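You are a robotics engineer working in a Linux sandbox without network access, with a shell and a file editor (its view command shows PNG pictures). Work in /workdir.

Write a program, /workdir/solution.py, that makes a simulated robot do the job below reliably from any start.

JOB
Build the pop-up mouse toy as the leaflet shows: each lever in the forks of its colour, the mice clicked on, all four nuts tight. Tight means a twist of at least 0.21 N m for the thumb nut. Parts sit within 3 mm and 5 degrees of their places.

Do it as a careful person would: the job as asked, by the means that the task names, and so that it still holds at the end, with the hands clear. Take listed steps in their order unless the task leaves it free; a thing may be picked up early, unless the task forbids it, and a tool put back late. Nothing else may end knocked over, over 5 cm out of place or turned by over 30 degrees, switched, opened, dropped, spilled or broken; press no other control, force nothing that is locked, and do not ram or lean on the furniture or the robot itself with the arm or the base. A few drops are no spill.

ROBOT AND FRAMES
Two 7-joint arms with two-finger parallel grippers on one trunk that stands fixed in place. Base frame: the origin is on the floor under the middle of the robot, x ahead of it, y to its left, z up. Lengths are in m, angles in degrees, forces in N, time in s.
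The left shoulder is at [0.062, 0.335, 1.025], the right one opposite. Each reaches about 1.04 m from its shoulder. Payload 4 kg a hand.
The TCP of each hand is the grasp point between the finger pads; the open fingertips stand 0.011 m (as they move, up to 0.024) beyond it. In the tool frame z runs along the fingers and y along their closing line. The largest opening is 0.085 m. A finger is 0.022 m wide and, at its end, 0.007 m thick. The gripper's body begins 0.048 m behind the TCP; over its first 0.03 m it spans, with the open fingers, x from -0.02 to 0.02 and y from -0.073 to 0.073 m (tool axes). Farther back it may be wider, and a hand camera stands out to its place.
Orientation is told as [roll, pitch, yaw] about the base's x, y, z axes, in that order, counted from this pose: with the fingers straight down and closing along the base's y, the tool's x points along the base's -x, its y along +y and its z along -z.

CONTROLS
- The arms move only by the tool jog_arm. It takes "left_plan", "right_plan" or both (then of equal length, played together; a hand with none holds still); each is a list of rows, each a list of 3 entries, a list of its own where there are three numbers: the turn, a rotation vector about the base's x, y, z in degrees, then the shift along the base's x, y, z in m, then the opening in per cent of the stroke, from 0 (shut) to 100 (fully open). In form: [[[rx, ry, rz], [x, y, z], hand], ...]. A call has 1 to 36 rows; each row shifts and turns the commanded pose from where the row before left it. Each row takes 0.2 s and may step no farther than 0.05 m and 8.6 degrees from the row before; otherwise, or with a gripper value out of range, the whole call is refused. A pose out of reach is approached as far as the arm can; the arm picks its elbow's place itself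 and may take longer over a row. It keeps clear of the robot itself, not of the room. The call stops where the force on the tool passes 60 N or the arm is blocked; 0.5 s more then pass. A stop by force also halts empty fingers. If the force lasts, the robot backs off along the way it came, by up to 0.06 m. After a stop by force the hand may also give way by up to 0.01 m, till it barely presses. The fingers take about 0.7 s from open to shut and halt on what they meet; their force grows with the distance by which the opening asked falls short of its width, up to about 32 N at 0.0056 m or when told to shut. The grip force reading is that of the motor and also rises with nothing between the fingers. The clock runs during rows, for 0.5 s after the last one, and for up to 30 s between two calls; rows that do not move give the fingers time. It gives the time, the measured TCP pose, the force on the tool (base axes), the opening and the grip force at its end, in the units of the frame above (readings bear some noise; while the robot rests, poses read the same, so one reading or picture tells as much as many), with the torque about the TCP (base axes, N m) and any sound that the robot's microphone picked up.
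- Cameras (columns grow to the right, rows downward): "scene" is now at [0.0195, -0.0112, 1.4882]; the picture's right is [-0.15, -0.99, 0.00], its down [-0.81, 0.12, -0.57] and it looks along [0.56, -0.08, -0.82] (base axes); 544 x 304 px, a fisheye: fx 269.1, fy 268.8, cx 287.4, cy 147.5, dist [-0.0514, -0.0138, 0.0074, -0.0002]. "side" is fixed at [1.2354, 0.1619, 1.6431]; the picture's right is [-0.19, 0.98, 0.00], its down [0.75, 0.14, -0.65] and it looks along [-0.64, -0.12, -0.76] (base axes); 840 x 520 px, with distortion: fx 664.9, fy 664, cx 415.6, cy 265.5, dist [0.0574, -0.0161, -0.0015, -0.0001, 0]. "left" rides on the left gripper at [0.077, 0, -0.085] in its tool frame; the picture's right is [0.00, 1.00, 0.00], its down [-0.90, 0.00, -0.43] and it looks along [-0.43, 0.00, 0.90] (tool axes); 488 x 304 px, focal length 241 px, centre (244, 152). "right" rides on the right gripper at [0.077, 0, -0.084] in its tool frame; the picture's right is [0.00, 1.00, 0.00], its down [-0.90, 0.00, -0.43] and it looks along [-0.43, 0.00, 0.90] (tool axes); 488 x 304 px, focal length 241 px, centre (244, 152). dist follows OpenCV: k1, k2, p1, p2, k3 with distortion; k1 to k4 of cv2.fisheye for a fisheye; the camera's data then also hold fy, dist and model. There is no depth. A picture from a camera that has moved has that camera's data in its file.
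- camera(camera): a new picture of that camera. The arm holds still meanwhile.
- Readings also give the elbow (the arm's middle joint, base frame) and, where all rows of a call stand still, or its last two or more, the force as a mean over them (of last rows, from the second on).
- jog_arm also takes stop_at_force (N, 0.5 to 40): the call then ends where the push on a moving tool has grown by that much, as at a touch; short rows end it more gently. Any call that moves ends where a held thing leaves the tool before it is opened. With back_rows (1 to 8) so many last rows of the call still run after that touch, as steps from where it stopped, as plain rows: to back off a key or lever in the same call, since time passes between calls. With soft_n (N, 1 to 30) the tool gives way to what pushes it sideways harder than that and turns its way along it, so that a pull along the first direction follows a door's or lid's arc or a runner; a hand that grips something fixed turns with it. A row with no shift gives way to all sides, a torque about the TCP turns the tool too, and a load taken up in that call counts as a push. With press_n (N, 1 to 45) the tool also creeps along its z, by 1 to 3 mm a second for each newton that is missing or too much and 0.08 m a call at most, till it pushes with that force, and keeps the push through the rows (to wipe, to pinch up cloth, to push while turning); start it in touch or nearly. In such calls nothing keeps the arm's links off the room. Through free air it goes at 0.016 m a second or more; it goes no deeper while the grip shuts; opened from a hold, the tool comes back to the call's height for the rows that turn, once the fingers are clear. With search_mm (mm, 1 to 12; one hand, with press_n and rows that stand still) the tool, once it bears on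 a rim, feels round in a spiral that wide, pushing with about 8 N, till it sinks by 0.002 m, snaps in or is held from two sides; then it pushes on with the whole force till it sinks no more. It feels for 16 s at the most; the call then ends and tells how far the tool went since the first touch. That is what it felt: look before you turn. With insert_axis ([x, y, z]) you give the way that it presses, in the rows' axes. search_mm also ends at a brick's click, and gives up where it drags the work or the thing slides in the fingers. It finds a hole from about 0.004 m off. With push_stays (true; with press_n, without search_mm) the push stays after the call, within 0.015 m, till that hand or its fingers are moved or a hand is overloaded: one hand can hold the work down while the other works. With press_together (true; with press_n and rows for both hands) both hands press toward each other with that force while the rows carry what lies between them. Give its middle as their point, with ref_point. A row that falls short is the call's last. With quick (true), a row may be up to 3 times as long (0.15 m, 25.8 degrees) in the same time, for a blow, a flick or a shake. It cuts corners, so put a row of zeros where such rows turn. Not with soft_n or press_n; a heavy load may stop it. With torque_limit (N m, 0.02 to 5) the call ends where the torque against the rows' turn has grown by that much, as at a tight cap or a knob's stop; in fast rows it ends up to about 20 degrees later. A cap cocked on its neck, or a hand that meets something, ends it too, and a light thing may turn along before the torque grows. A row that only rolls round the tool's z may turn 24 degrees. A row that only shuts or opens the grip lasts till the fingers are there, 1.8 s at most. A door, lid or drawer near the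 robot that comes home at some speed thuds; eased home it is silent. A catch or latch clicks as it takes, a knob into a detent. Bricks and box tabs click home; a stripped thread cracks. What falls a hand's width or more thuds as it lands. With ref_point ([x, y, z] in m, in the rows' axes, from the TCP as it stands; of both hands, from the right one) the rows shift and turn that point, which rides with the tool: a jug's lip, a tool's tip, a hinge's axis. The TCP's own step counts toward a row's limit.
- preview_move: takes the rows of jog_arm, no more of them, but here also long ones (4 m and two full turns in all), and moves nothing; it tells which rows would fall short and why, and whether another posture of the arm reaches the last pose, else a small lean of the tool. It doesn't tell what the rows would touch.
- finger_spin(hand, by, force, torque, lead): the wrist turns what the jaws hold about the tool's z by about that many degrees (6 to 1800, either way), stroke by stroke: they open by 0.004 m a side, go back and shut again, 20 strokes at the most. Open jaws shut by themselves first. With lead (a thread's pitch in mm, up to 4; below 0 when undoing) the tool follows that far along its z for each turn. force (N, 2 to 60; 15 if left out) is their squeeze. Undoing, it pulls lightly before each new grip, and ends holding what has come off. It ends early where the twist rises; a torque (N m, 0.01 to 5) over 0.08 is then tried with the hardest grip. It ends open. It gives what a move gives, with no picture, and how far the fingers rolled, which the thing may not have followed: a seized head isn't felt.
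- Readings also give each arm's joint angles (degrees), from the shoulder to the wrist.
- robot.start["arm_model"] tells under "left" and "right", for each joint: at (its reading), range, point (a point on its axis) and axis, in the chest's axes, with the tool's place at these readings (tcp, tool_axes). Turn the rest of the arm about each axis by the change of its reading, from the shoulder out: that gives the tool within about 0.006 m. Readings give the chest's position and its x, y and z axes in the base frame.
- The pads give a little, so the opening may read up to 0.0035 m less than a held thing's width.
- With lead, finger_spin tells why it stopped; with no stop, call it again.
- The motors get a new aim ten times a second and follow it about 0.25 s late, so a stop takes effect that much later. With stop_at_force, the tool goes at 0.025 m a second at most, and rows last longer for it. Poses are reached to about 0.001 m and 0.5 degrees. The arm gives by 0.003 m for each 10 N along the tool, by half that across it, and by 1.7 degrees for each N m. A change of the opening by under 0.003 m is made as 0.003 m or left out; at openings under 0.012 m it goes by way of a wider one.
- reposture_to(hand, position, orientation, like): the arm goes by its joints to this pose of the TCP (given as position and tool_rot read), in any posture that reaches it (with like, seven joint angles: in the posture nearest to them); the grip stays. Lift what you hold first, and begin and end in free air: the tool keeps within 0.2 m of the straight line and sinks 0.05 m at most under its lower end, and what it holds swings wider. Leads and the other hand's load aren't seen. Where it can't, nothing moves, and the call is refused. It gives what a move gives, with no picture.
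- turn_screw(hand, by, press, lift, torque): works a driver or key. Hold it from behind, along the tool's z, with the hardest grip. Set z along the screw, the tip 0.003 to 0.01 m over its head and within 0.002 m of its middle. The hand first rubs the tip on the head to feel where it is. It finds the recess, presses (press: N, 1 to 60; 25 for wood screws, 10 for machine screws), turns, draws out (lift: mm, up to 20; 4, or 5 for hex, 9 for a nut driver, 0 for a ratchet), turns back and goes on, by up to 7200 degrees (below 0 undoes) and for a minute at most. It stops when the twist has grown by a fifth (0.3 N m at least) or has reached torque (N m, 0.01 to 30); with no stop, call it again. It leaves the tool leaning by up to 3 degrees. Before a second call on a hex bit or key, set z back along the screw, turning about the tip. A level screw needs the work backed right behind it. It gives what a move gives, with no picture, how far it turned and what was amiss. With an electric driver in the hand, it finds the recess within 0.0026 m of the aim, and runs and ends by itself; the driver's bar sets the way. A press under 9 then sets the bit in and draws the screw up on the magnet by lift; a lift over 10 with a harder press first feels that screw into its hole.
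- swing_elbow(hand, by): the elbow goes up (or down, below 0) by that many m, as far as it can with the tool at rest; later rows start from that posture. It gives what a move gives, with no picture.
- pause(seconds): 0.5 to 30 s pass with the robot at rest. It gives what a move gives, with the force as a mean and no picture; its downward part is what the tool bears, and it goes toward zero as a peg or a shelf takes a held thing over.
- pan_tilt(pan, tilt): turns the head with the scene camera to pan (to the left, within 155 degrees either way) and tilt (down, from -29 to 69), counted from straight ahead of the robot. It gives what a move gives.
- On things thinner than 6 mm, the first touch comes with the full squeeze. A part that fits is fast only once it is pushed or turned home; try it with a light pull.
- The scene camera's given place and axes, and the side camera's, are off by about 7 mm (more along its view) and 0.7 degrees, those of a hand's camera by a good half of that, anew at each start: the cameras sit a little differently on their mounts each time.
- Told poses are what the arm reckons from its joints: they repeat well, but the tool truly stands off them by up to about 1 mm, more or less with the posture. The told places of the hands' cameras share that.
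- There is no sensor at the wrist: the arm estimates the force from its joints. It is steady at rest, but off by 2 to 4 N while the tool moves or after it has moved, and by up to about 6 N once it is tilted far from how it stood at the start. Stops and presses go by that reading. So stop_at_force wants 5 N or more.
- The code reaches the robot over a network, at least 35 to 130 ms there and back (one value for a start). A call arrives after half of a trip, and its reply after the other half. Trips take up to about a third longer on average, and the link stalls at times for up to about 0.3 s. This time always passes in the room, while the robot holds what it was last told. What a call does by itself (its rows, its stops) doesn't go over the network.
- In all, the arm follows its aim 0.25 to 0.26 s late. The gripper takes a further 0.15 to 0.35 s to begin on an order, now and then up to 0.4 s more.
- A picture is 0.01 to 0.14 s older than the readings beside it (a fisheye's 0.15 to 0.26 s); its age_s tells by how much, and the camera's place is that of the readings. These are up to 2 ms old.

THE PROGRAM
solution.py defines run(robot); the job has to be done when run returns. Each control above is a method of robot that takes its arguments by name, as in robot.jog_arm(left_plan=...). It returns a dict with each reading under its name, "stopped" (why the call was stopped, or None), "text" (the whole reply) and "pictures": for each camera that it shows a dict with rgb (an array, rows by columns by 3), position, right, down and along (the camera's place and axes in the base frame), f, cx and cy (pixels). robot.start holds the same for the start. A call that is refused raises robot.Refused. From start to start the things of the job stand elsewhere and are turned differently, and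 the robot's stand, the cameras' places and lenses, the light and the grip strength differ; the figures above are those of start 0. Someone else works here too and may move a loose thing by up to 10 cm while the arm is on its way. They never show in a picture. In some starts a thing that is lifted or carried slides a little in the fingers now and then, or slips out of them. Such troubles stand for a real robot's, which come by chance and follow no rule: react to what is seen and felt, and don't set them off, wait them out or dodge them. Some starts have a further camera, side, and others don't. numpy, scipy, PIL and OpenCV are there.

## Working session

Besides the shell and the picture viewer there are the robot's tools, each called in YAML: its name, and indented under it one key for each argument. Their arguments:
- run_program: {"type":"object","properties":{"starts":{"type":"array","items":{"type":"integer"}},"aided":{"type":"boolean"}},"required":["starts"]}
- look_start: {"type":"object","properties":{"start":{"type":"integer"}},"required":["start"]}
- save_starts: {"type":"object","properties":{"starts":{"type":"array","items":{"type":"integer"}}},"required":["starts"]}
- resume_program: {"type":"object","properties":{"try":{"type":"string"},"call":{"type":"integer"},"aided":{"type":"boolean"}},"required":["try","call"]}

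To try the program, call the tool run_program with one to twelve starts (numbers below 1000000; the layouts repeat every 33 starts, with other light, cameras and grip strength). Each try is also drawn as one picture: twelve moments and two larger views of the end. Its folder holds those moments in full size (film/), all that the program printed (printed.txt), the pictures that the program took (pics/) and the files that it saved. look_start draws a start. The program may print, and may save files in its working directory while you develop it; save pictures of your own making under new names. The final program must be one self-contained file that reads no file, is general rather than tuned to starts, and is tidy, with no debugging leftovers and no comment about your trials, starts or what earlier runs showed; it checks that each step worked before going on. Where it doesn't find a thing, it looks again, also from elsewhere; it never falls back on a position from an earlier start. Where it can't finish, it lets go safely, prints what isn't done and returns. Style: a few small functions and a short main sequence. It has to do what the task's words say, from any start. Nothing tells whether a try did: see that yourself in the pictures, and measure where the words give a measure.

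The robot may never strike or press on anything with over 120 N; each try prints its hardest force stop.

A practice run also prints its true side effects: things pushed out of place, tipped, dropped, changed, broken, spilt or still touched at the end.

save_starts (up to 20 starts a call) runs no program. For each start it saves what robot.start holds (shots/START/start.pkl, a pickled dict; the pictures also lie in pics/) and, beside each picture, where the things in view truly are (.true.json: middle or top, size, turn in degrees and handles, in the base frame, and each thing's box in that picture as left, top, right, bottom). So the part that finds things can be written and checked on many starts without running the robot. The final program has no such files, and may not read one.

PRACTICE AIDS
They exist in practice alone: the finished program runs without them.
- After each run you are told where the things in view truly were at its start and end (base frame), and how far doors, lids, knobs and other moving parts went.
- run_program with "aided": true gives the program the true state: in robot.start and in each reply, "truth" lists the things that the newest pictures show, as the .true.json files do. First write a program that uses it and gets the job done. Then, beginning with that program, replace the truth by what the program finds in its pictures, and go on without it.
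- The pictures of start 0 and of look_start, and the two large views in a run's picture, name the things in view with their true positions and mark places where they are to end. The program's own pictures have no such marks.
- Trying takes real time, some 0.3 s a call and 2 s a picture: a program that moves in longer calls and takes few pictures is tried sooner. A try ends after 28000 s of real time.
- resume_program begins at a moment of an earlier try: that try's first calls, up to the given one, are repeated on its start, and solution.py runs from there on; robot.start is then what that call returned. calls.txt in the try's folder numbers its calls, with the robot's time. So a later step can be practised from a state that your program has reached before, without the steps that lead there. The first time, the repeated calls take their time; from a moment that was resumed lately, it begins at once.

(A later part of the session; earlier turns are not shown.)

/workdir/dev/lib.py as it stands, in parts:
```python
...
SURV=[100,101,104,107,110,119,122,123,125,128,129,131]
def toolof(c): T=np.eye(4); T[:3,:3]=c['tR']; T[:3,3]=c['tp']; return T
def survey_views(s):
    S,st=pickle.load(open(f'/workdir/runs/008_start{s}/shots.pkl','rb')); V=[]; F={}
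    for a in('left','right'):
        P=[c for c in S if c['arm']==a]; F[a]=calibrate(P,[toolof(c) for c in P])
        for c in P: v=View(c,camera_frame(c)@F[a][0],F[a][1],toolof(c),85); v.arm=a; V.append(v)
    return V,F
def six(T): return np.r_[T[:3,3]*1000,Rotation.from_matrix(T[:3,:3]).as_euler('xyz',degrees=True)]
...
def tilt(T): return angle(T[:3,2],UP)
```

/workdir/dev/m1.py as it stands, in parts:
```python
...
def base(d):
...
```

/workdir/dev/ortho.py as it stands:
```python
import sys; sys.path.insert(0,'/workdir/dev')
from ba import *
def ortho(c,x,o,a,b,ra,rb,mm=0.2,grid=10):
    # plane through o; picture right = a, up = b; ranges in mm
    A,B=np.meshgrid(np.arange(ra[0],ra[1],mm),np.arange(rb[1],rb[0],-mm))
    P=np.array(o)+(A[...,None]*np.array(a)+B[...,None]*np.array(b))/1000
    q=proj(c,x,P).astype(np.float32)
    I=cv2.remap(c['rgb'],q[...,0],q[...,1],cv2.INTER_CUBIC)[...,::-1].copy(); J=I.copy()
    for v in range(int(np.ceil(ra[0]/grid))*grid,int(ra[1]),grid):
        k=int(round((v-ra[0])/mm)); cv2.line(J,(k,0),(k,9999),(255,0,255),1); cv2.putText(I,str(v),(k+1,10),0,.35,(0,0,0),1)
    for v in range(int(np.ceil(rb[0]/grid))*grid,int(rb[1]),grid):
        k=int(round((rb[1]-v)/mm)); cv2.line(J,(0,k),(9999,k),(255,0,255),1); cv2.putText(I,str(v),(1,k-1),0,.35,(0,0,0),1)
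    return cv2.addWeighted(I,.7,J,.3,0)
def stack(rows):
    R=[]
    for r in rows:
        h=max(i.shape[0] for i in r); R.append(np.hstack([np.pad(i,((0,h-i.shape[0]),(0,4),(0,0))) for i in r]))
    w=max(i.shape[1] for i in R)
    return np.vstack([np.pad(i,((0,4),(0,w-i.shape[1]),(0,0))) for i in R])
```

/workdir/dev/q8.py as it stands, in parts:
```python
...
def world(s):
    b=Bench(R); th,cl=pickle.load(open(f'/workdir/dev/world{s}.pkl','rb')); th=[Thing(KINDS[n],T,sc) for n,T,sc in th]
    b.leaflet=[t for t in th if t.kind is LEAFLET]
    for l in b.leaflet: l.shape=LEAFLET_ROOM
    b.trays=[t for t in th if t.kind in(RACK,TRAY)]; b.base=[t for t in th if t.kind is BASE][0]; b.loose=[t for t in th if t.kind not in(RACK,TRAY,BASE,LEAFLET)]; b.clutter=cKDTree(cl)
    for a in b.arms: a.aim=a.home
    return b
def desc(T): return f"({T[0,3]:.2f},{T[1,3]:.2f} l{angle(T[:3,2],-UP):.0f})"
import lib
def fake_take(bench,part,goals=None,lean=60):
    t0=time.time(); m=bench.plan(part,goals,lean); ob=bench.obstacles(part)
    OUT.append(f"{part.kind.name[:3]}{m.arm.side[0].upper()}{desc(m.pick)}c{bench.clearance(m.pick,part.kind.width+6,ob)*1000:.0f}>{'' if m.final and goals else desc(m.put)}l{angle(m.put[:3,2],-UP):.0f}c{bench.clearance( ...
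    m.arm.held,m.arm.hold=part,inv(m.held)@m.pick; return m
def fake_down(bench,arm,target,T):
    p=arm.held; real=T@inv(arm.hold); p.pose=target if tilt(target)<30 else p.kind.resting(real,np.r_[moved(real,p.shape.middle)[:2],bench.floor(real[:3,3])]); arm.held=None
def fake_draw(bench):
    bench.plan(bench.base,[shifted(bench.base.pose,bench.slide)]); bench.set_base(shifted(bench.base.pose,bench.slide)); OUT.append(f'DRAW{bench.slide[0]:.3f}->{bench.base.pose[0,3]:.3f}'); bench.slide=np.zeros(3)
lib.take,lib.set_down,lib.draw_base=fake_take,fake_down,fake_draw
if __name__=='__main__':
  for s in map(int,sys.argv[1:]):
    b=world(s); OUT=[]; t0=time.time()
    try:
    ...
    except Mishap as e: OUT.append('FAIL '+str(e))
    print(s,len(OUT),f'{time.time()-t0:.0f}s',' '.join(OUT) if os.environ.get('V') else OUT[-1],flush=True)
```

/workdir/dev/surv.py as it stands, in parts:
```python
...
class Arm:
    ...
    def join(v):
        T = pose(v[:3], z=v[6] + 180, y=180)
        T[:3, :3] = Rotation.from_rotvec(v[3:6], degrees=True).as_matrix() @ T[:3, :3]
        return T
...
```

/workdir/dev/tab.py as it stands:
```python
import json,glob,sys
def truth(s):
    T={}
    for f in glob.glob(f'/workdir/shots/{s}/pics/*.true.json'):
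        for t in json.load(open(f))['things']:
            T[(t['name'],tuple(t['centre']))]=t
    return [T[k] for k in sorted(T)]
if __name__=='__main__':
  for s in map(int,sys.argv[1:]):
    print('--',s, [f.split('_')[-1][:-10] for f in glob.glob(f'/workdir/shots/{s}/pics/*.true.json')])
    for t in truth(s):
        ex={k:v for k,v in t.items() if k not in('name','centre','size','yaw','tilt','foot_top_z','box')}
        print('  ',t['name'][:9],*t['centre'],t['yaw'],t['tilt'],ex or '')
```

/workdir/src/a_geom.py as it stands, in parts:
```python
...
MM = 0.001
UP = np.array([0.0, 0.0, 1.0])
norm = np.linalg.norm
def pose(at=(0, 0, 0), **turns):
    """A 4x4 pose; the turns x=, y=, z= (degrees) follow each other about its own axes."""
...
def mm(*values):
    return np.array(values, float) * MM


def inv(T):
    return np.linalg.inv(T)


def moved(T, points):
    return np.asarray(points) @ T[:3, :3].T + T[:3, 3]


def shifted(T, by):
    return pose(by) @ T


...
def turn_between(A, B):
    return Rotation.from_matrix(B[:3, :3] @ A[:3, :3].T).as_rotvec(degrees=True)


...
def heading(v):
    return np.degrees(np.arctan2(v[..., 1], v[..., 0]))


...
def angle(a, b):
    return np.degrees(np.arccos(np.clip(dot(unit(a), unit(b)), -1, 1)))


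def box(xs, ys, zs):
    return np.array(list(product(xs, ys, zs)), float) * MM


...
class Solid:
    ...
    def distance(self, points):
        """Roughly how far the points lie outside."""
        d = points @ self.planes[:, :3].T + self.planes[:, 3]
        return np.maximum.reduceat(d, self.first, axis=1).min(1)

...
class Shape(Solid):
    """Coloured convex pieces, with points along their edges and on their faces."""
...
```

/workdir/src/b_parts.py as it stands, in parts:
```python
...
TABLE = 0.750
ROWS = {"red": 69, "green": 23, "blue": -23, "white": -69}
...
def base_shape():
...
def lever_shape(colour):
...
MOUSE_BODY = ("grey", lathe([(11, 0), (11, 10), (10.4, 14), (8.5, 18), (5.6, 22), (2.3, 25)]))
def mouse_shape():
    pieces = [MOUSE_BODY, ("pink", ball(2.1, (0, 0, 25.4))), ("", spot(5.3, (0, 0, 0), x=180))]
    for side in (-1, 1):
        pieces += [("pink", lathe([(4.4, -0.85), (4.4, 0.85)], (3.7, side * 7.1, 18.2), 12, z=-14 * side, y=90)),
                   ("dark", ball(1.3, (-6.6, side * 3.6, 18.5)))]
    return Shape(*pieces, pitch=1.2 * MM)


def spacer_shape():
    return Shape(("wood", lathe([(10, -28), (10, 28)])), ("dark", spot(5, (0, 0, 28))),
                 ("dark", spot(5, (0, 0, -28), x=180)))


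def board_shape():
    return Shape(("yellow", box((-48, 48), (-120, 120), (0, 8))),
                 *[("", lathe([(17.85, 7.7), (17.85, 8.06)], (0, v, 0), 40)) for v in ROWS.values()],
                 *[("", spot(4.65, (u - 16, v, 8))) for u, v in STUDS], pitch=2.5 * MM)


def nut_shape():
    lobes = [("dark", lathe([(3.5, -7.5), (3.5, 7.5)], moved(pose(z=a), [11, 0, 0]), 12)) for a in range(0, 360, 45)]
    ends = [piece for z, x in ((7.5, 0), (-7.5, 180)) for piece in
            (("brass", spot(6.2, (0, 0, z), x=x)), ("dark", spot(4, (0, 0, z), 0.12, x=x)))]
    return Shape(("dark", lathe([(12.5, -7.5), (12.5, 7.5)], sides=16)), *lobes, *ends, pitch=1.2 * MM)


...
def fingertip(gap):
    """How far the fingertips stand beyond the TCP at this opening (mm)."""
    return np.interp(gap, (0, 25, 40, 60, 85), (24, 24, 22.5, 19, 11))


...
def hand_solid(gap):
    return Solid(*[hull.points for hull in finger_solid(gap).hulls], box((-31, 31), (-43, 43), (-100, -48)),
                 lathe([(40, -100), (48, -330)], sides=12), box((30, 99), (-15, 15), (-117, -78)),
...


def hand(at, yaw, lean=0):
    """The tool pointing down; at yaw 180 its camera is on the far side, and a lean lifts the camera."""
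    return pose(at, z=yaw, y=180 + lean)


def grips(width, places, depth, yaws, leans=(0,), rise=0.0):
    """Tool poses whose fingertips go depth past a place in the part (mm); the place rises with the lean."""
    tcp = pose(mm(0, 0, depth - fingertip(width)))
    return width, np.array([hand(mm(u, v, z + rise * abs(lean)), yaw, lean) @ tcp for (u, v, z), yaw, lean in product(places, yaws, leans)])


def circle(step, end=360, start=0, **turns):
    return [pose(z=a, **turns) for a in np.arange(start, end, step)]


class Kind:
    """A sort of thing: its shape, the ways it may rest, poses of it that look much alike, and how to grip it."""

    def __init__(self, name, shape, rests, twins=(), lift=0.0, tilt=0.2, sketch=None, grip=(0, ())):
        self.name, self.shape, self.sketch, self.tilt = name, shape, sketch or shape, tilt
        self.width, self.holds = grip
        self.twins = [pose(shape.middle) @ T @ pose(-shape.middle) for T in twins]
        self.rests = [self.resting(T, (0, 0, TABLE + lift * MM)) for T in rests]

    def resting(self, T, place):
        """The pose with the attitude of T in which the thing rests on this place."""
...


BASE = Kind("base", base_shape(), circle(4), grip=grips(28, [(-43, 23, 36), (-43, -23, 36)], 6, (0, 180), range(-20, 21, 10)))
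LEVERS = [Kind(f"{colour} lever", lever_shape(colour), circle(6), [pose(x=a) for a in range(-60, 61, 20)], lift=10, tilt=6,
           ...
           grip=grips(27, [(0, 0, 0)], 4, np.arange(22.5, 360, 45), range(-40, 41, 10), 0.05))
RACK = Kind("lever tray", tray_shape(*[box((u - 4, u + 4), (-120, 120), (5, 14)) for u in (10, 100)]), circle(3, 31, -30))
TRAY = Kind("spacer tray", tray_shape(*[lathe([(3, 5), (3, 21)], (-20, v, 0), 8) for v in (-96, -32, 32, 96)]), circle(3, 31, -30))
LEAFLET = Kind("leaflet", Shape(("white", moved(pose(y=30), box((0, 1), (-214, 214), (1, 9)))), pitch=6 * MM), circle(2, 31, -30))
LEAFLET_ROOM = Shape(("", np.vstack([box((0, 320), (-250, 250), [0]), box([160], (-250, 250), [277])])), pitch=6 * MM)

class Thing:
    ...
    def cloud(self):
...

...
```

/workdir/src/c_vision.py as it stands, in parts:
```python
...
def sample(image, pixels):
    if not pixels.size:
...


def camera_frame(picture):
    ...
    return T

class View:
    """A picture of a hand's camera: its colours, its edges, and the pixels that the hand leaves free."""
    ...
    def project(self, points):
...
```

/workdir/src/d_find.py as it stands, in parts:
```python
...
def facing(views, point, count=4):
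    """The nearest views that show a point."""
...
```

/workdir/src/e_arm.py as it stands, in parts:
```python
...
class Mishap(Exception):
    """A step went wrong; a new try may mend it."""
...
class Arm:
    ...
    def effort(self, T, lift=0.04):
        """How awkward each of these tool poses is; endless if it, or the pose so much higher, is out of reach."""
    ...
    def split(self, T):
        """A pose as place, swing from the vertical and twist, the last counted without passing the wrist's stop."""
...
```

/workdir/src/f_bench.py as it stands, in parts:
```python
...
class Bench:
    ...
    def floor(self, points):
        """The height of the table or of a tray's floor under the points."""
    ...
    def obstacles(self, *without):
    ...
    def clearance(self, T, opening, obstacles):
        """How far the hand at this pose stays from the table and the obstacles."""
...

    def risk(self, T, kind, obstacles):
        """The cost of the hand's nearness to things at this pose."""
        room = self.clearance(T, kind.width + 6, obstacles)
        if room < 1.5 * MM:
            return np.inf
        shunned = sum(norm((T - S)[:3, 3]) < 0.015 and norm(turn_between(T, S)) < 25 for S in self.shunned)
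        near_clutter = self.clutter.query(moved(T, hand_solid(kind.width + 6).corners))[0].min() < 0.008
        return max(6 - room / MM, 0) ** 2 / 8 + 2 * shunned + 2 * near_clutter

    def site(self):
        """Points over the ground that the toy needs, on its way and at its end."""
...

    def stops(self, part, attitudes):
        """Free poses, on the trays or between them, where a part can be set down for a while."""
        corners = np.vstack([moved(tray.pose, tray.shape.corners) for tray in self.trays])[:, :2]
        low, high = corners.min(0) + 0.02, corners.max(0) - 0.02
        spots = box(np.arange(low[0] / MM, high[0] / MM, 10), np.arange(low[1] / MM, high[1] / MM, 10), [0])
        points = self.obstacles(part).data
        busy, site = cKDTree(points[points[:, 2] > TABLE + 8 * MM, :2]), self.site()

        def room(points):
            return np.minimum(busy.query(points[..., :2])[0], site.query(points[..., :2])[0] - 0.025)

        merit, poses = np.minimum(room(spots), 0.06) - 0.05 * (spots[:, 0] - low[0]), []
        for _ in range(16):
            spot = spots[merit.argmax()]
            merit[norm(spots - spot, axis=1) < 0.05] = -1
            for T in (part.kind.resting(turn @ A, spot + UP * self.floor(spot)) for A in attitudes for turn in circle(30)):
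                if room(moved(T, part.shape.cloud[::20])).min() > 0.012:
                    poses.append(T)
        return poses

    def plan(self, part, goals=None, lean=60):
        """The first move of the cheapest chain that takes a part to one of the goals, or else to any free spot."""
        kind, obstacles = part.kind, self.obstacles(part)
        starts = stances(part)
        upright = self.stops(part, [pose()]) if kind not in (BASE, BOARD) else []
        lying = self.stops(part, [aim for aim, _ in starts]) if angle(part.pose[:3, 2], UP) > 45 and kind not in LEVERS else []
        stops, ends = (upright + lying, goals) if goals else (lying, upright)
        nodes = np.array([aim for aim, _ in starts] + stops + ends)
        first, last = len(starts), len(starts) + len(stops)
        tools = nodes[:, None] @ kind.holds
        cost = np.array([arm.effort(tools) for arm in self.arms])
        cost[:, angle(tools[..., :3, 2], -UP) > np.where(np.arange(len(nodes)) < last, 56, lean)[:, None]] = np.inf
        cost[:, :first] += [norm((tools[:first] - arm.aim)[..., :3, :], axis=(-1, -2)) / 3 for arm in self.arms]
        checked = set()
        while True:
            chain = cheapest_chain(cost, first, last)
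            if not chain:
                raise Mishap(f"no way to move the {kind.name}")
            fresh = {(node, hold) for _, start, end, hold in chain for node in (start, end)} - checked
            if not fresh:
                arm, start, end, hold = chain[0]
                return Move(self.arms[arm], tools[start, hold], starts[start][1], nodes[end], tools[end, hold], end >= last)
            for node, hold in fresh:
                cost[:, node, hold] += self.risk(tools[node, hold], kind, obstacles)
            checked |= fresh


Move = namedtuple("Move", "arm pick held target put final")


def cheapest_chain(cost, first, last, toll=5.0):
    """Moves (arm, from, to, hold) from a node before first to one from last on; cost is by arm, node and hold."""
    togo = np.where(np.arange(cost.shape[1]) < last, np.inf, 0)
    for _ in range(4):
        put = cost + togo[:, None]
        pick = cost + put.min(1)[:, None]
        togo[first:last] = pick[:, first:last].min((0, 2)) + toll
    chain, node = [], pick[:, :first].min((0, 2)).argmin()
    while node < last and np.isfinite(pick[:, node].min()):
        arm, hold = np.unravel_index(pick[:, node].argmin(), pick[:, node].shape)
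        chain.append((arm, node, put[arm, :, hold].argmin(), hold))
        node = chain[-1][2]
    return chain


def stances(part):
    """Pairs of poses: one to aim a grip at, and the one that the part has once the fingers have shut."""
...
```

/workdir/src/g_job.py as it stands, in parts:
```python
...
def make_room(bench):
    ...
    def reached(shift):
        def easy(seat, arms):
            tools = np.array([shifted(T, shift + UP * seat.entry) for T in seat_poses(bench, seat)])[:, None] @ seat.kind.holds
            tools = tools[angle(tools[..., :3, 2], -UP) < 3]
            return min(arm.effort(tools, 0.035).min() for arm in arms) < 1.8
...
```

```bash
cd /workdir && export OMP_NUM_THREADS=1 OPENBLAS_NUM_THREADS=1 && python - <<'EOF'
import re
p='src/b_parts.py'; s=open(p).read()
old=s[s.index('def grips('):s.index('def circle(')]
new='''def grips(width, places, depth, yaws, leans=(0,), rise=0.0):
    """Tool poses whose fingertips go depth past a place in the part (mm); the place rises with the lean."""
    tcp = pose(mm(0, 0, depth - fingertip(width)))
    return [hand(mm(u, v, z + rise * abs(lean)), yaw, lean) @ tcp for (u, v, z), yaw, lean in product(places, yaws, leans)]


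'''
s=s.replace(old,new)
s=s.replace('sketch=None, grip=(0, ())):','sketch=None, width=0, holds=()):').replace('self.width, self.holds = grip','self.width, self.holds = width, np.array(holds)')
old=s[s.index('BASE = Kind('):s.index('RACK = Kind(')]
new='''ACROSS = [*range(-120, -69, 10), *range(70, 121, 10)]
BASE = Kind("base", base_shape(), circle(4), width=28,
            holds=grips(28, [(-43, 23, 36), (-43, -23, 36)], 6, (0, 180), range(-20, 21, 10)))
LEVERS = [Kind(f"{colour} lever", lever_shape(colour), circle(6), [pose(x=a) for a in range(-60, 61, 20)], lift=10, tilt=6, width=12,
               holds=grips(12, [(u, 0, 0) for u in (30, 40, 50, 58, 65)], 3, (0, 180), range(-40, 41, 10), 0.11))
          for colour in ROWS]
MOUSE = Kind("mouse", mouse_shape(), [pose()] + circle(20, y=97), circle(24), lift=2.5, tilt=5, sketch=Shape(MOUSE_BODY), width=22,
             holds=grips(22, [(0, 0, 6.5)], 4, range(0, 360, 15), range(-50, 51, 10), 0.09) + grips(22, [(0, 0, 7)], 4, (0, 180), ACROSS))
SPACER = Kind("spacer", spacer_shape(), [pose()] + circle(10, 180, y=90), lift=2.5, tilt=1, width=20,
              holds=grips(20, [(0, 0, 9)], 3, range(0, 360, 30), range(-50, 51, 10)) + grips(20, [(0, 0, 0)], 4, (0, 180), ACROSS))
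BOARD = Kind("board", board_shape(), circle(4, 180), lift=21, tilt=0.5, width=33,
             holds=grips(33, [(u, v, 4) for u in (-31.5, 31.5) for v in (-23, 23)], 3, (90, 270)))
NUT = Kind("nut", nut_shape(), [pose()], circle(11.25, 45), lift=2.5, tilt=6, width=27,
           holds=grips(27, [(0, 0, 0)], 4, np.arange(22.5, 360, 45), range(-40, 41, 10), 0.05))
'''
s=s.replace(old,new); open(p,'w').write(s)
p='src/f_bench.py'; s=open(p).read()
old=s[s.index('    def stops('):s.index('    def plan(')]
new='''    def stops(self, part, attitudes):
        """Free poses, within the ground that the trays span, where a part can be set down for a while."""
        span = ConvexHull(np.vstack([t.cloud[:, :2] for t in self.trays]))
        spots = box(range(340, 1020, 4), range(-700, 700, 4), [0])
        points = self.obstacles(part).data
        busy = cKDTree(points[points[:, 2] > TABLE + 8 * MM, :2])
        room = np.min([busy.query(spots[:, :2], distance_upper_bound=0.05)[0].clip(0, 0.05), self.site().query(spots[:, :2])[0] - 0.02,
                       0.02 - (spots[:, :2] @ span.equations[:, :2].T + span.equations[:, 2]).max(1)], 0)
        free, poses = spots[room > 0.015], []
        for T in (part.kind.resting(turn @ A, np.zeros(3)) for A in attitudes for turn in circle(30)):
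            cells = (free[:, None, :2] + moved(T, part.shape.cloud[::len(part.shape.cloud) // 40])[:, :2] - spots[0, :2]) / (4 * MM)
            least = sample(room.reshape(170, 350).astype(np.float32), cells[..., ::-1]).min(1)
            merit = np.where(least > 0.012, least.clip(0, 0.035) - 0.05 * free[:, 0], -np.inf)
            for _ in range(12):
                if np.isfinite(merit.max(initial=-np.inf)):
                    spot = free[merit.argmax()]
                    merit[norm(free - spot, axis=1) < 0.05] = -np.inf
                    poses.append(shifted(T, spot + UP * self.floor(spot)))
        return poses

'''
s=s.replace(old,new); open(p,'w').write(s)
EOF
cd dev; (V=1 python q8.py 100 101 104 107 110 119 > /tmp/a.txt 2>&1 &  V=1 python q8.py 122 123 125 128 129 131 > /tmp/b.txt 2>&1; wait); cat /tmp/a.txt /tmp/b.txt
```

```text
/workdir/src/e_arm.py:54: RuntimeWarning: divide by zero encountered in divide
  return x + x[..., 2:] / (1 - z[..., 2:]) * (z - UP)
/workdir/src/e_arm.py:54: RuntimeWarning: invalid value encountered in multiply
  return x + x[..., 2:] / (1 - z[..., 2:]) * (z - UP)
100 12 4s mouR(0.58,0.20 l40)c5>(0.61,0.32 l40)l40c4 nutL(0.62,-0.03 l5)c6>(0.64,0.28 l0)l0c6 spaR(0.54,-0.04 l44)c4>(0.59,0.36 l40)l40c11 nutL(0.57,0.05 l5)c4>(0.65,0.36 l0)l0c6 DRAW-0.108->0.655 redL(0.81,0.33 l10)c4>l10c2 greL(0.69,0.49 l4)c4>(0.78,0.20 l10)l10c2 greL(0.79,0.18 l10)c2>l10c9 bluL(0.77,0.27 l10)c12>l10c6 whiL(0.81,0.40 l10)c4>l10c2 mouL(0.62,0.33 l0)c5>l0c8 FAIL no way to move the mouse
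101 25 9s redL(0.65,0.38 l10)c4>l10c3 greL(0.52,0.53 l15)c2>l20c5 bluL(0.63,0.32 l0)c12>l0c8 whiL(0.65,0.45 l10)c4>l10c3 mouL(0.42,0.18 l0)c7>(0.52,0.43 l0)l0c10 mouR(0.51,0.41 l40)c5>(0.47,-0.15 l40)l40c5 mouL(0.47,-0.16 l0)c5>l0c8 mouL(0.47,0.45 l5)c4>l10c8 mouL(0.39,0.48 l30)c4>(0.45,-0.17 l50)l50c5 mouL(0.47,-0.16 l0)c5>l0c7 mouL(0.62,0.61 l0)c6>(0.47,0.49 l0)l0c10 mouL(0.48,0.50 l50)c5>(0.48,-0.22 l30)l30c4 mouR(0.48,-0.23 l0)c5>l0c8 spaL(0.55,-0.12 l0)c8>l0c5 spaR(0.54,-0.16 l0)c20>l0c5 spaR(0.54,-0.23 l10)c20>l10c5 spaR(0.47,-0.29 l0)c20>l0c5 boaR(0.60,-0.17 l0)c19>l0c6 nutR(0.74,-0.07 l9)c4>(0.49,-0.11 l10)l10c5 nutL(0.49,-0.11 l0)c6>l0c4 nutR(0.43,-0.21 l12)c2>(0.58,-0.20 l10)l10c5 nutR(0.58,-0.20 l0)c6>l0c4 nutL(0.39,-0.27 l2)c5>l0c4 nutR(0.54,-0.31 l13)c2>(0.47,-0.24 l10)l10c5 nutR(0.47,-0.24 l0)c6>l0c4
104 23 7s nutR(0.52,-0.18 l1)c7>(0.48,0.10 l0)l0c6 redL(0.70,0.23 l0)c4>l0c2 greL(0.58,0.45 l8)c7>l0c10 bluL(0.67,0.17 l0)c12>l0c8 whiL(0.71,0.30 l10)c4>l10c2 mouL(0.76,0.08 l10)c7>(0.51,0.23 l10)l10c8 mouL(0.53,0.23 l40)c5>(0.51,-0.36 l40)l40c3 mouR(0.51,-0.38 l10)c4>l10c8 mouL(0.52,0.30 l9)c4>l10c6 mouL(0.44,0.31 l40)c3>(0.51,-0.36 l40)l40c3 mouR(0.52,-0.38 l0)c4>l0c8 mouL(0.76,0.44 l40)c3>(0.53,0.17 l40)l40c4 mouR(0.52,0.18 l0)c4>l0c8 spaR(0.76,-0.16 l9)c20>l10c5 spaR(0.59,-0.31 l1)c19>l0c5 spaR(0.59,-0.38 l0)c20>l0c5 spaR(0.59,-0.53 l0)c20>l0c5 boaR(0.72,-0.37 l0)c11>l0c6 nutR(0.76,-0.09 l10)c6>(0.52,0.23 l10)l10c5 nutL(0.52,0.24 l0)c6>l0c4 nutR(0.55,-0.31 l1)c6>l0c4 nutL(0.48,0.10 l0)c6>l0c4 nutR(0.47,-0.14 l1)c6>l0c4
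107 5 1s mouR(0.56,0.17 l30)c3>(0.63,-0.29 l50)l50c5 nutL(0.60,0.07 l1)c5>(0.60,0.51 l0)l0c6 DRAW-0.123->0.617 redL(0.80,0.38 l9)c3>l9c2 FAIL no way to move the green lever
110 20 6s DRAW-0.038->0.602 redL(0.70,0.23 l0)c3>l0c2 greL(0.69,0.41 l8)c2>l0c10 bluR(0.52,0.15 l8)c3>l10c5 whiL(0.71,0.30 l10)c3>l10c2 mouR(0.47,0.02 l33)c2>(0.66,0.33 l50)l50c5 mouL(0.66,0.35 l0)c5>l0c5 mouL(0.46,0.10 l42)c2>(0.52,-0.42 l40)l40c4 mouR(0.53,-0.43 l0)c4>l0c5 mouL(0.44,0.19 l40)c6>(0.53,-0.42 l40)l40c4 mouR(0.53,-0.43 l0)c4>l0c8 mouL(0.52,0.30 l9)c5>l10c6 spaR(0.59,-0.31 l9)c20>l10c5 spaR(0.53,-0.32 l0)c20>l0c5 spaR(0.59,-0.38 l2)c20>l0c5 spaR(0.43,-0.38 l0)c20>l0c5 boaR(0.72,-0.37 l0)c11>l0c6 nutR(0.55,-0.23 l11)c3>(0.52,0.19 l10)l10c5 nutL(0.52,0.18 l0)c6>l0c4 FAIL no way to move the nut
119 12 4s nutR(0.57,-0.09 l2)c7>(0.55,-0.39 l0)l0c6 DRAW-0.043->0.658 redL(0.76,0.28 l10)c2>l10c2 greL(0.68,0.43 l10)c5>l0c10 bluL(0.73,0.22 l0)c14>l0c8 whiL(0.76,0.35 l10)c2>l10c2 mouR(0.82,0.05 l30)c7>(0.55,0.26 l30)l30c6 mouL(0.56,0.28 l40)c5>(0.56,-0.25 l40)l40c4 mouR(0.56,-0.25 l10)c5>l10c6 mouR(0.60,0.23 l30)c5>(0.58,-0.19 l50)l50c4 mouR(0.59,-0.21 l10)c5>l10c8 FAIL no way to move the mouse
/workdir/src/e_arm.py:54: RuntimeWarning: divide by zero encountered in divide
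  return x + x[..., 2:] / (1 - z[..., 2:]) * (z - UP)
/workdir/src/e_arm.py:54: RuntimeWarning: invalid value encountered in multiply
  return x + x[..., 2:] / (1 - z[..., 2:]) * (z - UP)
122 23 6s mouR(0.57,-0.06 l30)c8>(0.57,-0.39 l50)l50c5 nutR(0.59,-0.15 l2)c4>(0.56,-0.26 l0)l0c6 DRAW-0.043->0.660 redL(0.75,0.23 l1)c4>l0c2 greL(0.66,0.42 l17)c4>l10c6 bluL(0.73,0.17 l10)c11>l10c10 whiL(0.76,0.30 l10)c2>l10c2 mouR(0.51,0.09 l30)c3>(0.71,0.32 l50)l50c5 mouL(0.72,0.33 l0)c4>l0c5 mouL(0.57,0.29 l10)c6>l10c6 mouR(0.57,-0.38 l0)c5>l0c8 mouL(0.50,0.38 l40)c5>(0.56,-0.37 l40)l40c4 mouR(0.57,-0.38 l0)c5>l0c6 spaR(0.81,-0.18 l21)c20>l20c5 spaR(0.64,-0.31 l1)c20>l0c5 spaR(0.50,-0.30 l13)c20>l10c5 spaR(0.64,-0.38 l1)c20>l0c5 boaR(0.70,-0.32 l0)c19>l0c6 nutL(0.49,-0.22 l4)c3>l0c4 nutR(0.56,-0.26 l0)c6>l0c4 nutR(0.57,-0.32 l5)c5>(0.57,0.18 l10)l10c5 nutL(0.57,0.18 l0)c5>l0c4 FAIL no way to move the nut
123 6 1s DRAW-0.013->0.656 redL(0.75,0.33 l0)c3>l0c2 greL(0.64,0.57 l7)c6>l0c10 bluL(0.60,0.23 l9)c3>l10c6 whiL(0.75,0.40 l10)c4>l10c2 FAIL no way to move the mouse
125 3 1s nutR(0.54,-0.11 l0)c7>(0.49,-0.16 l0)l0c6 redL(0.70,0.23 l0)c4>l0c2 FAIL no way to move the green lever
128 1 0s FAIL no way to move the mouse
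129 5 1s nutR(0.58,-0.16 l1)c5>(0.61,-0.36 l0)l0c6 nutR(0.59,-0.08 l3)c4>(0.64,-0.42 l0)l0c6 DRAW-0.103->0.646 redL(0.81,0.23 l10)c4>l10c2 FAIL no way to move the green lever
131 6 2s mouL(0.56,0.04 l40)c4>(0.63,-0.32 l40)l40c4 mouL(0.57,0.15 l40)c4>(0.60,-0.34 l40)l40c4 nutL(0.56,-0.01 l2)c5>(0.65,0.38 l0)l0c6 DRAW-0.073->0.656 redL(0.81,0.33 l10)c3>l10c2 FAIL no way to move the green lever
```

```bash
cd /workdir/dev && export OMP_NUM_THREADS=1 OPENBLAS_NUM_THREADS=1 && python - <<'EOF'
s=open('q8.py').read()
s=s.replace("    t0=time.time(); m=bench.plan(part,goals,lean); ob=bench.obstacles(part)\n","""    t0=time.time()
    try: m=bench.plan(part,goals,lean)
    except Mishap:
        OUT.append('\\n   '+why(bench,part)); raise
    ob=bench.obstacles(part)
""")
s=s.replace("import lib\n","""import lib
def why(b,p):
    kind=p.kind; ob=b.obstacles(p); st=stances(p); tools=np.array([a for a,_ in st])[:,None]@kind.holds; out=[]
    for arm in b.arms:
        e=arm.effort(tools); ok=np.argwhere(np.isfinite(e)&(angle(tools[...,:3,2],-UP)<56))
        cl=np.array([b.clearance(tools[i,j],kind.width+6,ob) for i,j in ok])
        o=f"{arm.side} reach {len(ok)} clear {(cl>.0015).sum()} max {cl.max(initial=-1)*1000:.1f}"
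        if len(ok):
            i,j=ok[cl.argmax()]; T=tools[i,j]; so=hand_solid(kind.width+6); c=moved(T,so.corners)
            o+=f" hold{j} floor {(c[:,2]-b.floor(c)).min()*1000:.1f} "+str([(t.kind.name,round(d*1000,1)) for t in b.things if t is not p for d in [so.distance(moved(inv(T),t.cloud)).min()] if d<.004])
        out.append(o)
    return f"{kind.name} {six(p.pose).round(0)} tilt {tilt(p.pose):.0f} head {heading(p.pose[:3,2]):.0f} {out} stops {len(b.stops(p,[pose()]))} base {six(b.base.pose).round(0)}"
""")
s=s.replace("' '.join(OUT) if os.environ.get('V') else OUT[-1]","' '.join(OUT) if os.environ.get('V') else ' '.join(OUT[-2:])")
open('q8.py','w').write(s)
EOF
(python q8.py 100 107 110 119 122 > /tmp/a.txt 2>/dev/null &  python q8.py 123 125 128 129 131 > /tmp/b.txt 2>/dev/null; wait); cat /tmp/a.txt /tmp/b.txt
```

```text
100 13 4s 
   mouse [ 540.  333.  763. -101.   21. -163.] tilt 100 head -69 ["left reach 38 clear 0 max -1.3 hold269 floor 0.4 [('lever tray', np.float64(-1.3)), ('spacer', np.float64(-0.6))]", "right reach 16 clear 0 max -1.6 hold11 floor -1.0 [('lever tray', np.float64(-1.6))]"] stops 144 base [655.  73. 753.   0.  -0. -10.] FAIL no way to move the mouse
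107 6 1s 
   green lever [755. 584. 760.   3.   7.  99.] tilt 8 head 78 ['left reach 0 clear 0 max -1000.0', 'right reach 0 clear 0 max -1000.0'] stops 89 base [617. 108. 749.  -0.   1.  -1.] FAIL no way to move the green lever
110 21 6s 
   nut [ 455. -265.  760.  -17.  -14.   46.] tilt 22 head 173 ["left reach 42 clear 0 max 1.4 hold33 floor -0.6 [('spacer tray', np.float64(1.4))]", "right reach 20 clear 0 max 0.8 hold11 floor -1.2 [('spacer tray', np.float64(1.2))]"] stops 144 base [602. -47. 752.   0.   0. -19.] FAIL no way to move the nut
119 13 5s 
   mouse [532. 329. 767. -98.  20. 177.] tilt 98 head -90 ["left reach 43 clear 0 max 0.5 hold131 floor -1.2 [('lever tray', np.float64(0.5))]", "right reach 20 clear 0 max 0.5 hold131 floor -1.2 [('lever tray', np.float64(0.5))]"] stops 144 base [658.  10. 751.   0.   0.   0.] FAIL no way to move the mouse
122 24 6s 
   nut [ 927. -268.  757.    4.    2.   29.] tilt 4 head -34 ['left reach 0 clear 0 max -1000.0', "right reach 2 clear 0 max -13.0 hold35 floor 0.8 [('leaflet', np.float64(-13.0))]"] stops 144 base [660. -20. 751.  -0.   0.   3.] FAIL no way to move the nut
123 7 2s 
   mouse [816. 288. 761. -97.  16.   7.] tilt 97 head 99 ["left reach 14 clear 0 max -5.3 hold253 floor -7.3 [('lever tray', np.float64(-3.5))]", 'right reach 0 clear 0 max -1000.0'] stops 144 base [656.  50. 749.   0.   0.  -5.] FAIL no way to move the mouse
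125 4 1s 
   green lever [457. 218. 759.  36.   0. -89.] tilt 36 head -179 ["left reach 160 clear 0 max 0.6 hold81 floor -0.5 [('lever tray', np.float64(0.6))]", "right reach 148 clear 0 max 0.5 hold37 floor -0.8 [('lever tray', np.float64(0.5))]"] stops 32 base [655. -32. 751.   0.   0.   4.] FAIL no way to move the green lever
128 2 1s 
   mouse [654.  96. 760. 112.  66. 128.] tilt 99 head 17 ["left reach 13 clear 0 max -3.3 hold268 floor 4.5 [('base', np.float64(-3.3)), ('blue lever', np.float64(-0.1))]", "right reach 7 clear 0 max -10.6 hold284 floor 3.3 [('base', np.float64(-10.6)), ('blue lever', np.float64(-3.1))]"] stops 144 base [649. -41. 750.  -0.   0.  -0.] FAIL no way to move the mouse
129 6 1s 
   green lever [762. 415. 755.  -8.   0.   1.] tilt 8 head 88 ["left reach 63 clear 0 max -1.5 hold88 floor -1.4 [('lever tray', np.float64(-1.5))]", 'right reach 0 clear 0 max -1000.0'] stops 45 base [646. -39. 750.   0.   0.  -0.] FAIL no way to move the green lever
131 7 2s 
   green lever [798. 503. 766.   3.   9. 115.] tilt 9 head 95 ['left reach 0 clear 0 max -1000.0', 'right reach 0 clear 0 max -1000.0'] stops 38 base [656.  73. 750.   0.   0. -14.] FAIL no way to move the green lever
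```

```bash
cd /workdir/dev && export OMP_NUM_THREADS=1 OPENBLAS_NUM_THREADS=1 && cat > crop.py <<'EOF'
from lib import *
# crop.py out  s,x,y ...
ims=[]
for a in sys.argv[2:]:
    s,x,y=map(int,a.split(',')); S,st=pickle.load(open(f'/workdir/runs/008_start{s}/shots.pkl','rb'))
    V=[View(c,camera_frame(c),(1,1,1),toolof(c),85) for c in S]; p=mm(x,y,760)
    row=[]
    for v in facing(V,p,2):
        q=v.project(p[None])[0].astype(int); I=np.pad(v.rgb[...,::-1].astype(np.uint8),((70,70),(70,70),(0,0)))[q[1]+10:q[1]+130,q[0]:q[0]+140]
        I=cv2.resize(I,None,fx=2.2,fy=2.2,interpolation=cv2.INTER_CUBIC); cv2.putText(I,a,(3,14),0,.5,(0,0,255),1); row.append(I)
    while len(row)<2: row.append(np.zeros((264,308,3),np.uint8))
    ims.append(np.hstack(row))
while len(ims)%2: ims.append(np.zeros_like(ims[0]))
cv2.imwrite(sys.argv[1],np.vstack([np.hstack(ims[i:i+2]) for i in range(0,len(ims),2)]))
EOF
python crop.py /tmp/c.png 100,540,333 107,755,584 110,455,-265 119,532,329 122,927,-268 123,816,288 125,457,218 128,654,96 129,762,415 131,798,503
```

```text
(no output)
```

View /tmp/c.png

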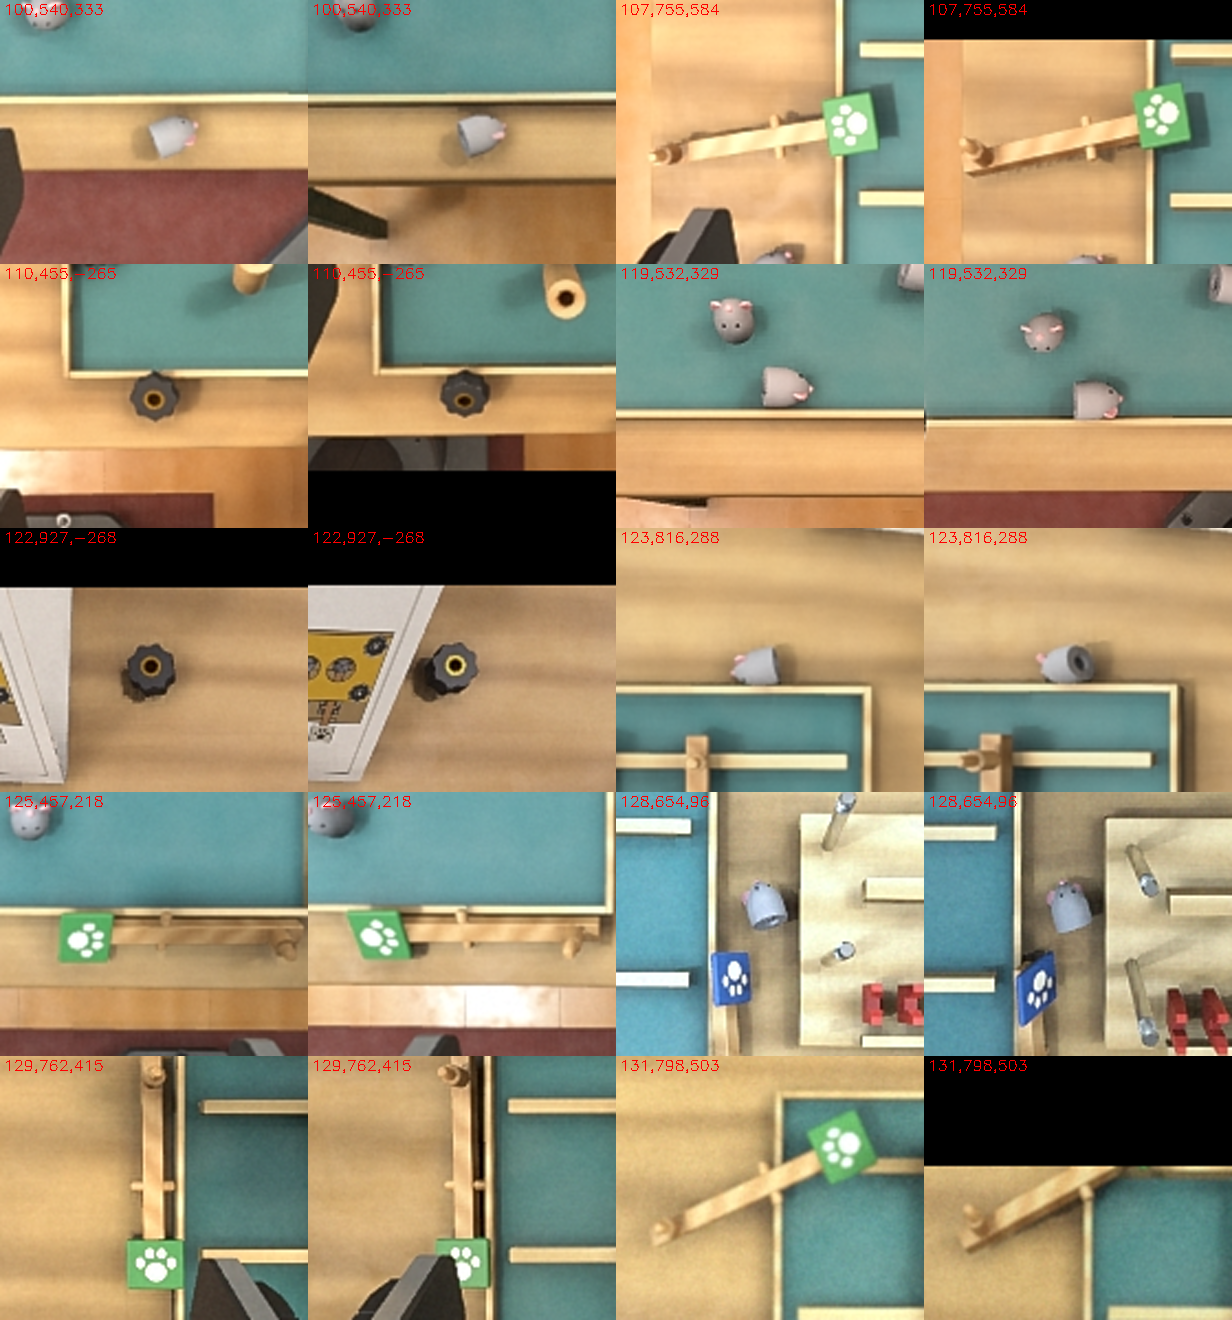

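```bash
cd /workdir/dev && export OMP_NUM_THREADS=1 OPENBLAS_NUM_THREADS=1 && cat > q9.py <<'EOF'
from q8 import *
b=world(107); p=[p for p in b.loose if p.kind.name=='green lever'][0]; a=b.arms[0]
tools=np.array([a_ for a_,_ in stances(p)])[:,None]@p.kind.holds
w=tools[...,:3,3]-a.WRIST*tools[...,:3,2]-a.shoulder
print(norm(w+.04*UP,axis=-1)[0,:18].round(3)); print(a.effort(tools)[0,:18]); print(six(p.pose))
for s in SURV:
    b=world(s); print(s,[six(l.pose).round(0) for l in b.leaflet],[(t['name'],t['centre'],t.get('turn')) for t in truth(s%33) if 'leaf' in t['name'] or 'instr' in t['name']])
print(set(t['name'] for s in range(33) for t in truth(s)))
EOF
python q9.py; cat tab.py
```

```text
[0.73 0.73 0.74 0.75 0.76 0.78 0.79 0.81 0.83 0.83 0.81 0.79 0.78 0.76 0.75 0.74 0.73 0.73]
[inf inf inf inf inf inf inf inf inf inf inf inf inf inf inf inf inf inf]
[754.69 583.72 759.82   2.71   7.09  99.45]
100 [array([927.,  81., 751.,  -0.,   0., -10.])] []
101 [array([788., 135., 752.,   0.,   0.,   1.])] []
104 [array([840.,  11., 751.,   0.,  -0.,  -5.])] []
107 [array([943., 126., 749.,  -0.,  -0.,   0.])] []
110 [array([846.,   9., 750.,  -0.,  -0.,  -6.])] []
119 [array([898.,  12., 750.,   0.,   0.,   3.])] []
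122 [array([869.,  15., 750.,  -0.,  -0.,  -1.])] []
123 [] []
125 [array([832.,  -9., 750.,   0.,  -0.,   3.])] []
128 [array([825., -24., 751.,  -0.,   0.,   2.])] []
129 [array([938.,   8., 750.,   0.,  -0.,  -5.])] []
131 [array([951.,  79., 750.,   0.,   0., -11.])] []
{'blue paddle lever', 'toy base', 'green paddle lever', 'white paddle lever', 'wooden spacer', 'mouse head', 'red paddle lever', 'cheese board', 'thumb nut'}
import json,glob,sys
def truth(s):
    T={}
    for f in glob.glob(f'/workdir/shots/{s}/pics/*.true.json'):
        for t in json.load(open(f))['things']:
            T[(t['name'],tuple(t['centre']))]=t
    return [T[k] for k in sorted(T)]
if __name__=='__main__':
  for s in map(int,sys.argv[1:]):
    print('--',s, [f.split('_')[-1][:-10] for f in glob.glob(f'/workdir/shots/{s}/pics/*.true.json')])
    for t in truth(s):
        ex={k:v for k,v in t.items() if k not in('name','centre','size','yaw','tilt','foot_top_z','box')}
        print('  ',t['name'][:9],*t['centre'],t['yaw'],t['tilt'],ex or '')
```

```bash
cd /workdir && export OMP_NUM_THREADS=1 OPENBLAS_NUM_THREADS=1 && python - <<'EOF'
p='src/b_parts.py'; s=open(p).read()
old=s[s.index('def grips('):s.index('def circle(')]
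new='''def grips(width, places, yaws, leans=(0,), depths=(4,), asides=(0,), rise=0.1, rough=0, lying=False):
    """Holds whose fingertips go so deep past a place in the part (mm). A rough one serves only to move it into the open."""
    return [Hold(pose(mm(*place), y=-90 * lying) @ hand(mm(0, 0, rise * abs(lean)), yaw, lean) @ pose(mm(aside, 0, depth - fingertip(width))),
                 width, rough and rough + (depths[0] - depth) / 2 + abs(aside) / 4)
            for place, yaw, lean, depth, aside in product(places, yaws, leans, depths, asides)]


'''
s=s.replace(old,new)
s=s.replace('''def grips(''','''Hold = namedtuple("Hold", "pose width rough")


def grips(''')
s=s.replace('sketch=None, width=0, holds=()):','sketch=None, holds=()):').replace('self.width, self.holds = width, np.array(holds)','self.holds, self.tools = holds, np.array([hold.pose for hold in holds])')
old=s[s.index('ACROSS = '):s.index('RACK = Kind(')]
new='''LEANS, AROUND = range(-40, 41, 10), range(0, 360, 15)
BASE = Kind("base", base_shape(), circle(4), holds=grips(28, [(-43, 23, 34), (-43, -23, 34)], (0, 180), range(-20, 21, 10), rise=0))
LEVERS = [Kind(f"{colour} lever", lever_shape(colour), circle(6), [pose(x=a) for a in range(-60, 61, 20)], lift=10, tilt=6,
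               holds=grips(12, [(u, 0, 1) for u in (30, 40, 50, 58, 65)], (0, 180), LEANS, rise=0.11)
               + grips(12, [(65, 0, 11)], AROUND, LEANS, rough=1))
          for colour in ROWS]
MOUSE = Kind("mouse", mouse_shape(), [pose()] + circle(20, y=97), circle(24), lift=2.5, tilt=5, sketch=Shape(MOUSE_BODY),
             holds=grips(22, [(0, 0, 6.5)], AROUND, range(-50, 51, 10), rise=0.09)
             + grips(22, [(0, 0, 6.5)], AROUND, (-30, 0, 30), (4, 0), (-4, 4), rough=1)
             + grips(22, [(0, 0, 7)], (0, 180), LEANS, (4, 2, 0, -2), rough=1, lying=True)
             + grips(27, [(0, 0, 13.7)], (90, 270), LEANS, (5, 3), (0, -3.5, 3.5), rough=2, lying=True))
SPACER = Kind("spacer", spacer_shape(), [pose()] + circle(10, 180, y=90), lift=2.5, tilt=1,
              holds=grips(20, [(0, 0, 10)], range(0, 360, 30), range(-50, 51, 10), rise=0)
              + grips(20, [(0, 0, z) for z in (-15, 0, 15)], (0, 180), LEANS, (4, 2, 0, -2), rough=1, lying=True)
              + grips(56, [(0, 0, 0)], (90, 270), LEANS, (4,), (0, -4, 4), rough=2, lying=True))
BOARD = Kind("board", board_shape(), circle(4, 180), lift=21, tilt=0.5,
             holds=grips(33, [(u, v, 5) for u in (-31.5, 31.5) for v in (-23, 23)], (90, 270)))
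NUT = Kind("nut", nut_shape(), [pose()], circle(11.25, 45), lift=2.5, tilt=6,
           holds=grips(27, [(0, 0, 0)], np.arange(22.5, 360, 45), LEANS, rise=0.05)
           + grips(28, [(0, 0, 0)], AROUND, range(-50, 51, 10), (4, 1), rough=1))
'''
s=s.replace(old,new)
s=s.replace("box((0, 320), (-250, 250), [0]), box([160], (-250, 250), [277])","box((0, 320), (-226, 226), [0]), box([160], (-226, 226), [277])")
open(p,'w').write(s)

p='src/e_arm.py'; s=open(p).read()
s=s.replace("(1 - z[..., 2:])","(1.000001 - z[..., 2:])")
open(p,'w').write(s)

p='src/f_bench.py'; s=open(p).read()
s=s.replace("def risk(self, T, kind, obstacles):","def risk(self, T, hold, obstacles):").replace("room = self.clearance(T, kind.width + 6, obstacles)","room = self.clearance(T, hold.width + 6, obstacles)").replace("hand_solid(kind.width + 6)","hand_solid(hold.width + 6)")
old=s[s.index('    def plan('):s.index('def cheapest_chain')]
new='''    def plan(self, part, goals=None, lean=60):
        """The first move of the cheapest chain that takes a part to one of the goals, or else to any free spot."""
        kind, obstacles = part.kind, self.obstacles(part)
        starts = stances(part)
        upright = self.stops(part, [pose()]) if kind not in (BASE, BOARD) else []
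        lying = self.stops(part, [aim for aim, _ in starts]) if angle(part.pose[:3, 2], UP) > 45 and kind not in LEVERS else []
        stops, ends = (upright + lying, goals) if goals else (lying, upright)
        nodes = np.array([aim for aim, _ in starts] + stops + ends)
        first, last = len(starts), len(starts) + len(stops)
        tools, rough = nodes[:, None] @ kind.tools, np.array([hold.rough for hold in kind.holds])
        cost = np.array([arm.effort(tools) for arm in self.arms]) + rough
        cost[:, angle(tools[..., :3, 2], -UP) > np.where(np.arange(len(nodes)) < last, 56, lean)[:, None]] = np.inf
        cost[:, last:, rough > 0] += np.inf if goals else 0
        cost[:, :first] += [norm((tools[:first] - arm.aim)[..., :3, :], axis=(-1, -2)) / 3 for arm in self.arms]
        cost[:, :first] += np.array([norm(turn_between(aim, part.pose)) / 20 * (kind in LEVERS) for aim, _ in starts])[:, None]
        checked = set()
        while True:
            chain = cheapest_chain(cost, first, last)
            if not chain:
                raise Mishap(f"no way to move the {kind.name}")
            fresh = {(node, hold) for _, start, end, hold in chain for node in (start, end)} - checked
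            if not fresh:
                arm, start, end, hold = chain[0]
                return Move(self.arms[arm], kind.holds[hold].width, tools[start, hold], starts[start][1], nodes[end], tools[end, hold], end >= last)
            for node, hold in fresh:
                cost[:, node, hold] += self.risk(tools[node, hold], kind.holds[hold], obstacles)
            checked |= fresh


Move = namedtuple("Move", "arm width pick held target put final")


'''
s=s.replace(old,new); open(p,'w').write(s)
p='src/g_job.py'; s=open(p).read()
s=s.replace("@ seat.kind.holds","@ seat.kind.tools")
open(p,'w').write(s)
p='dev/q8.py'; s=open(p).read()
s=s.replace("@kind.holds","@kind.tools").replace("b.clearance(tools[i,j],kind.width+6,ob)","b.clearance(tools[i,j],kind.holds[j].width+6,ob)").replace("hand_solid(kind.width+6)","hand_solid(kind.holds[j].width+6)").replace("part.kind.width+6","m.width+6")
s=s.replace('{m.arm.side[0].upper()}{desc','{m.arm.side[0].upper()}{"*"*int(any(h.rough and np.allclose(a@h.pose,m.pick,atol=1e-5) for h in part.kind.holds for a,_ in stances(part)))}{desc')
open(p,'w').write(s)
EOF
cd dev; (python q8.py 100 101 104 107 110 119 > /tmp/a.txt 2>&1 &  python q8.py 122 123 125 128 129 131 > /tmp/b.txt 2>&1; wait); cat /tmp/a.txt /tmp/b.txt
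```

```text
100 26 16s nutL(0.65,0.36 l0)c6>l0c4 nutR(0.65,-0.29 l6)c5>l0c4
101 25 20s nutR(0.54,-0.31 l13)c2>(0.47,-0.24 l10)l10c5 nutR(0.47,-0.24 l0)c6>l0c4
104 23 16s nutL(0.48,0.10 l0)c6>l0c4 nutR(0.47,-0.14 l1)c6>l0c4
107 26 21s nutL(0.60,0.51 l0)c6>l1c4 nutR(0.57,-0.34 l14)c2>l1c4
110 24 15s nutL(0.52,0.24 l0)c6>l0c4 nutR(0.53,-0.55 l2)c5>l0c4
119 25 26s nutR(0.50,-0.42 l10)c5>(0.69,-0.36 l10)l10c5 nutR(0.68,-0.36 l0)c6>l0c4
122 24 11s nutR*(0.92,-0.28 l38)c4>(0.68,-0.42 l40)l40c6 nutR(0.68,-0.41 l0)c6>l0c4
123 23 16s nutL(0.49,-0.24 l2)c3>l0c4 nutR(0.60,-0.36 l1)c6>l0c4
125 23 12s nutR*(0.45,-0.32 l3)c3>(0.49,-0.16 l0)l0c6 nutR(0.49,-0.16 l0)c6>l0c4
128 24 14s nutL(0.47,-0.10 l3)c4>l0c4 nutR(0.56,-0.43 l3)c5>l0c4
129 25 16s nutR(0.59,-0.43 l3)c4>l0c4 nutR(0.54,-0.49 l24)c4>l0c4
131 27 19s nutL(0.66,0.41 l0)c6>l0c4 nutR(0.60,-0.29 l1)c5>l0c4
```

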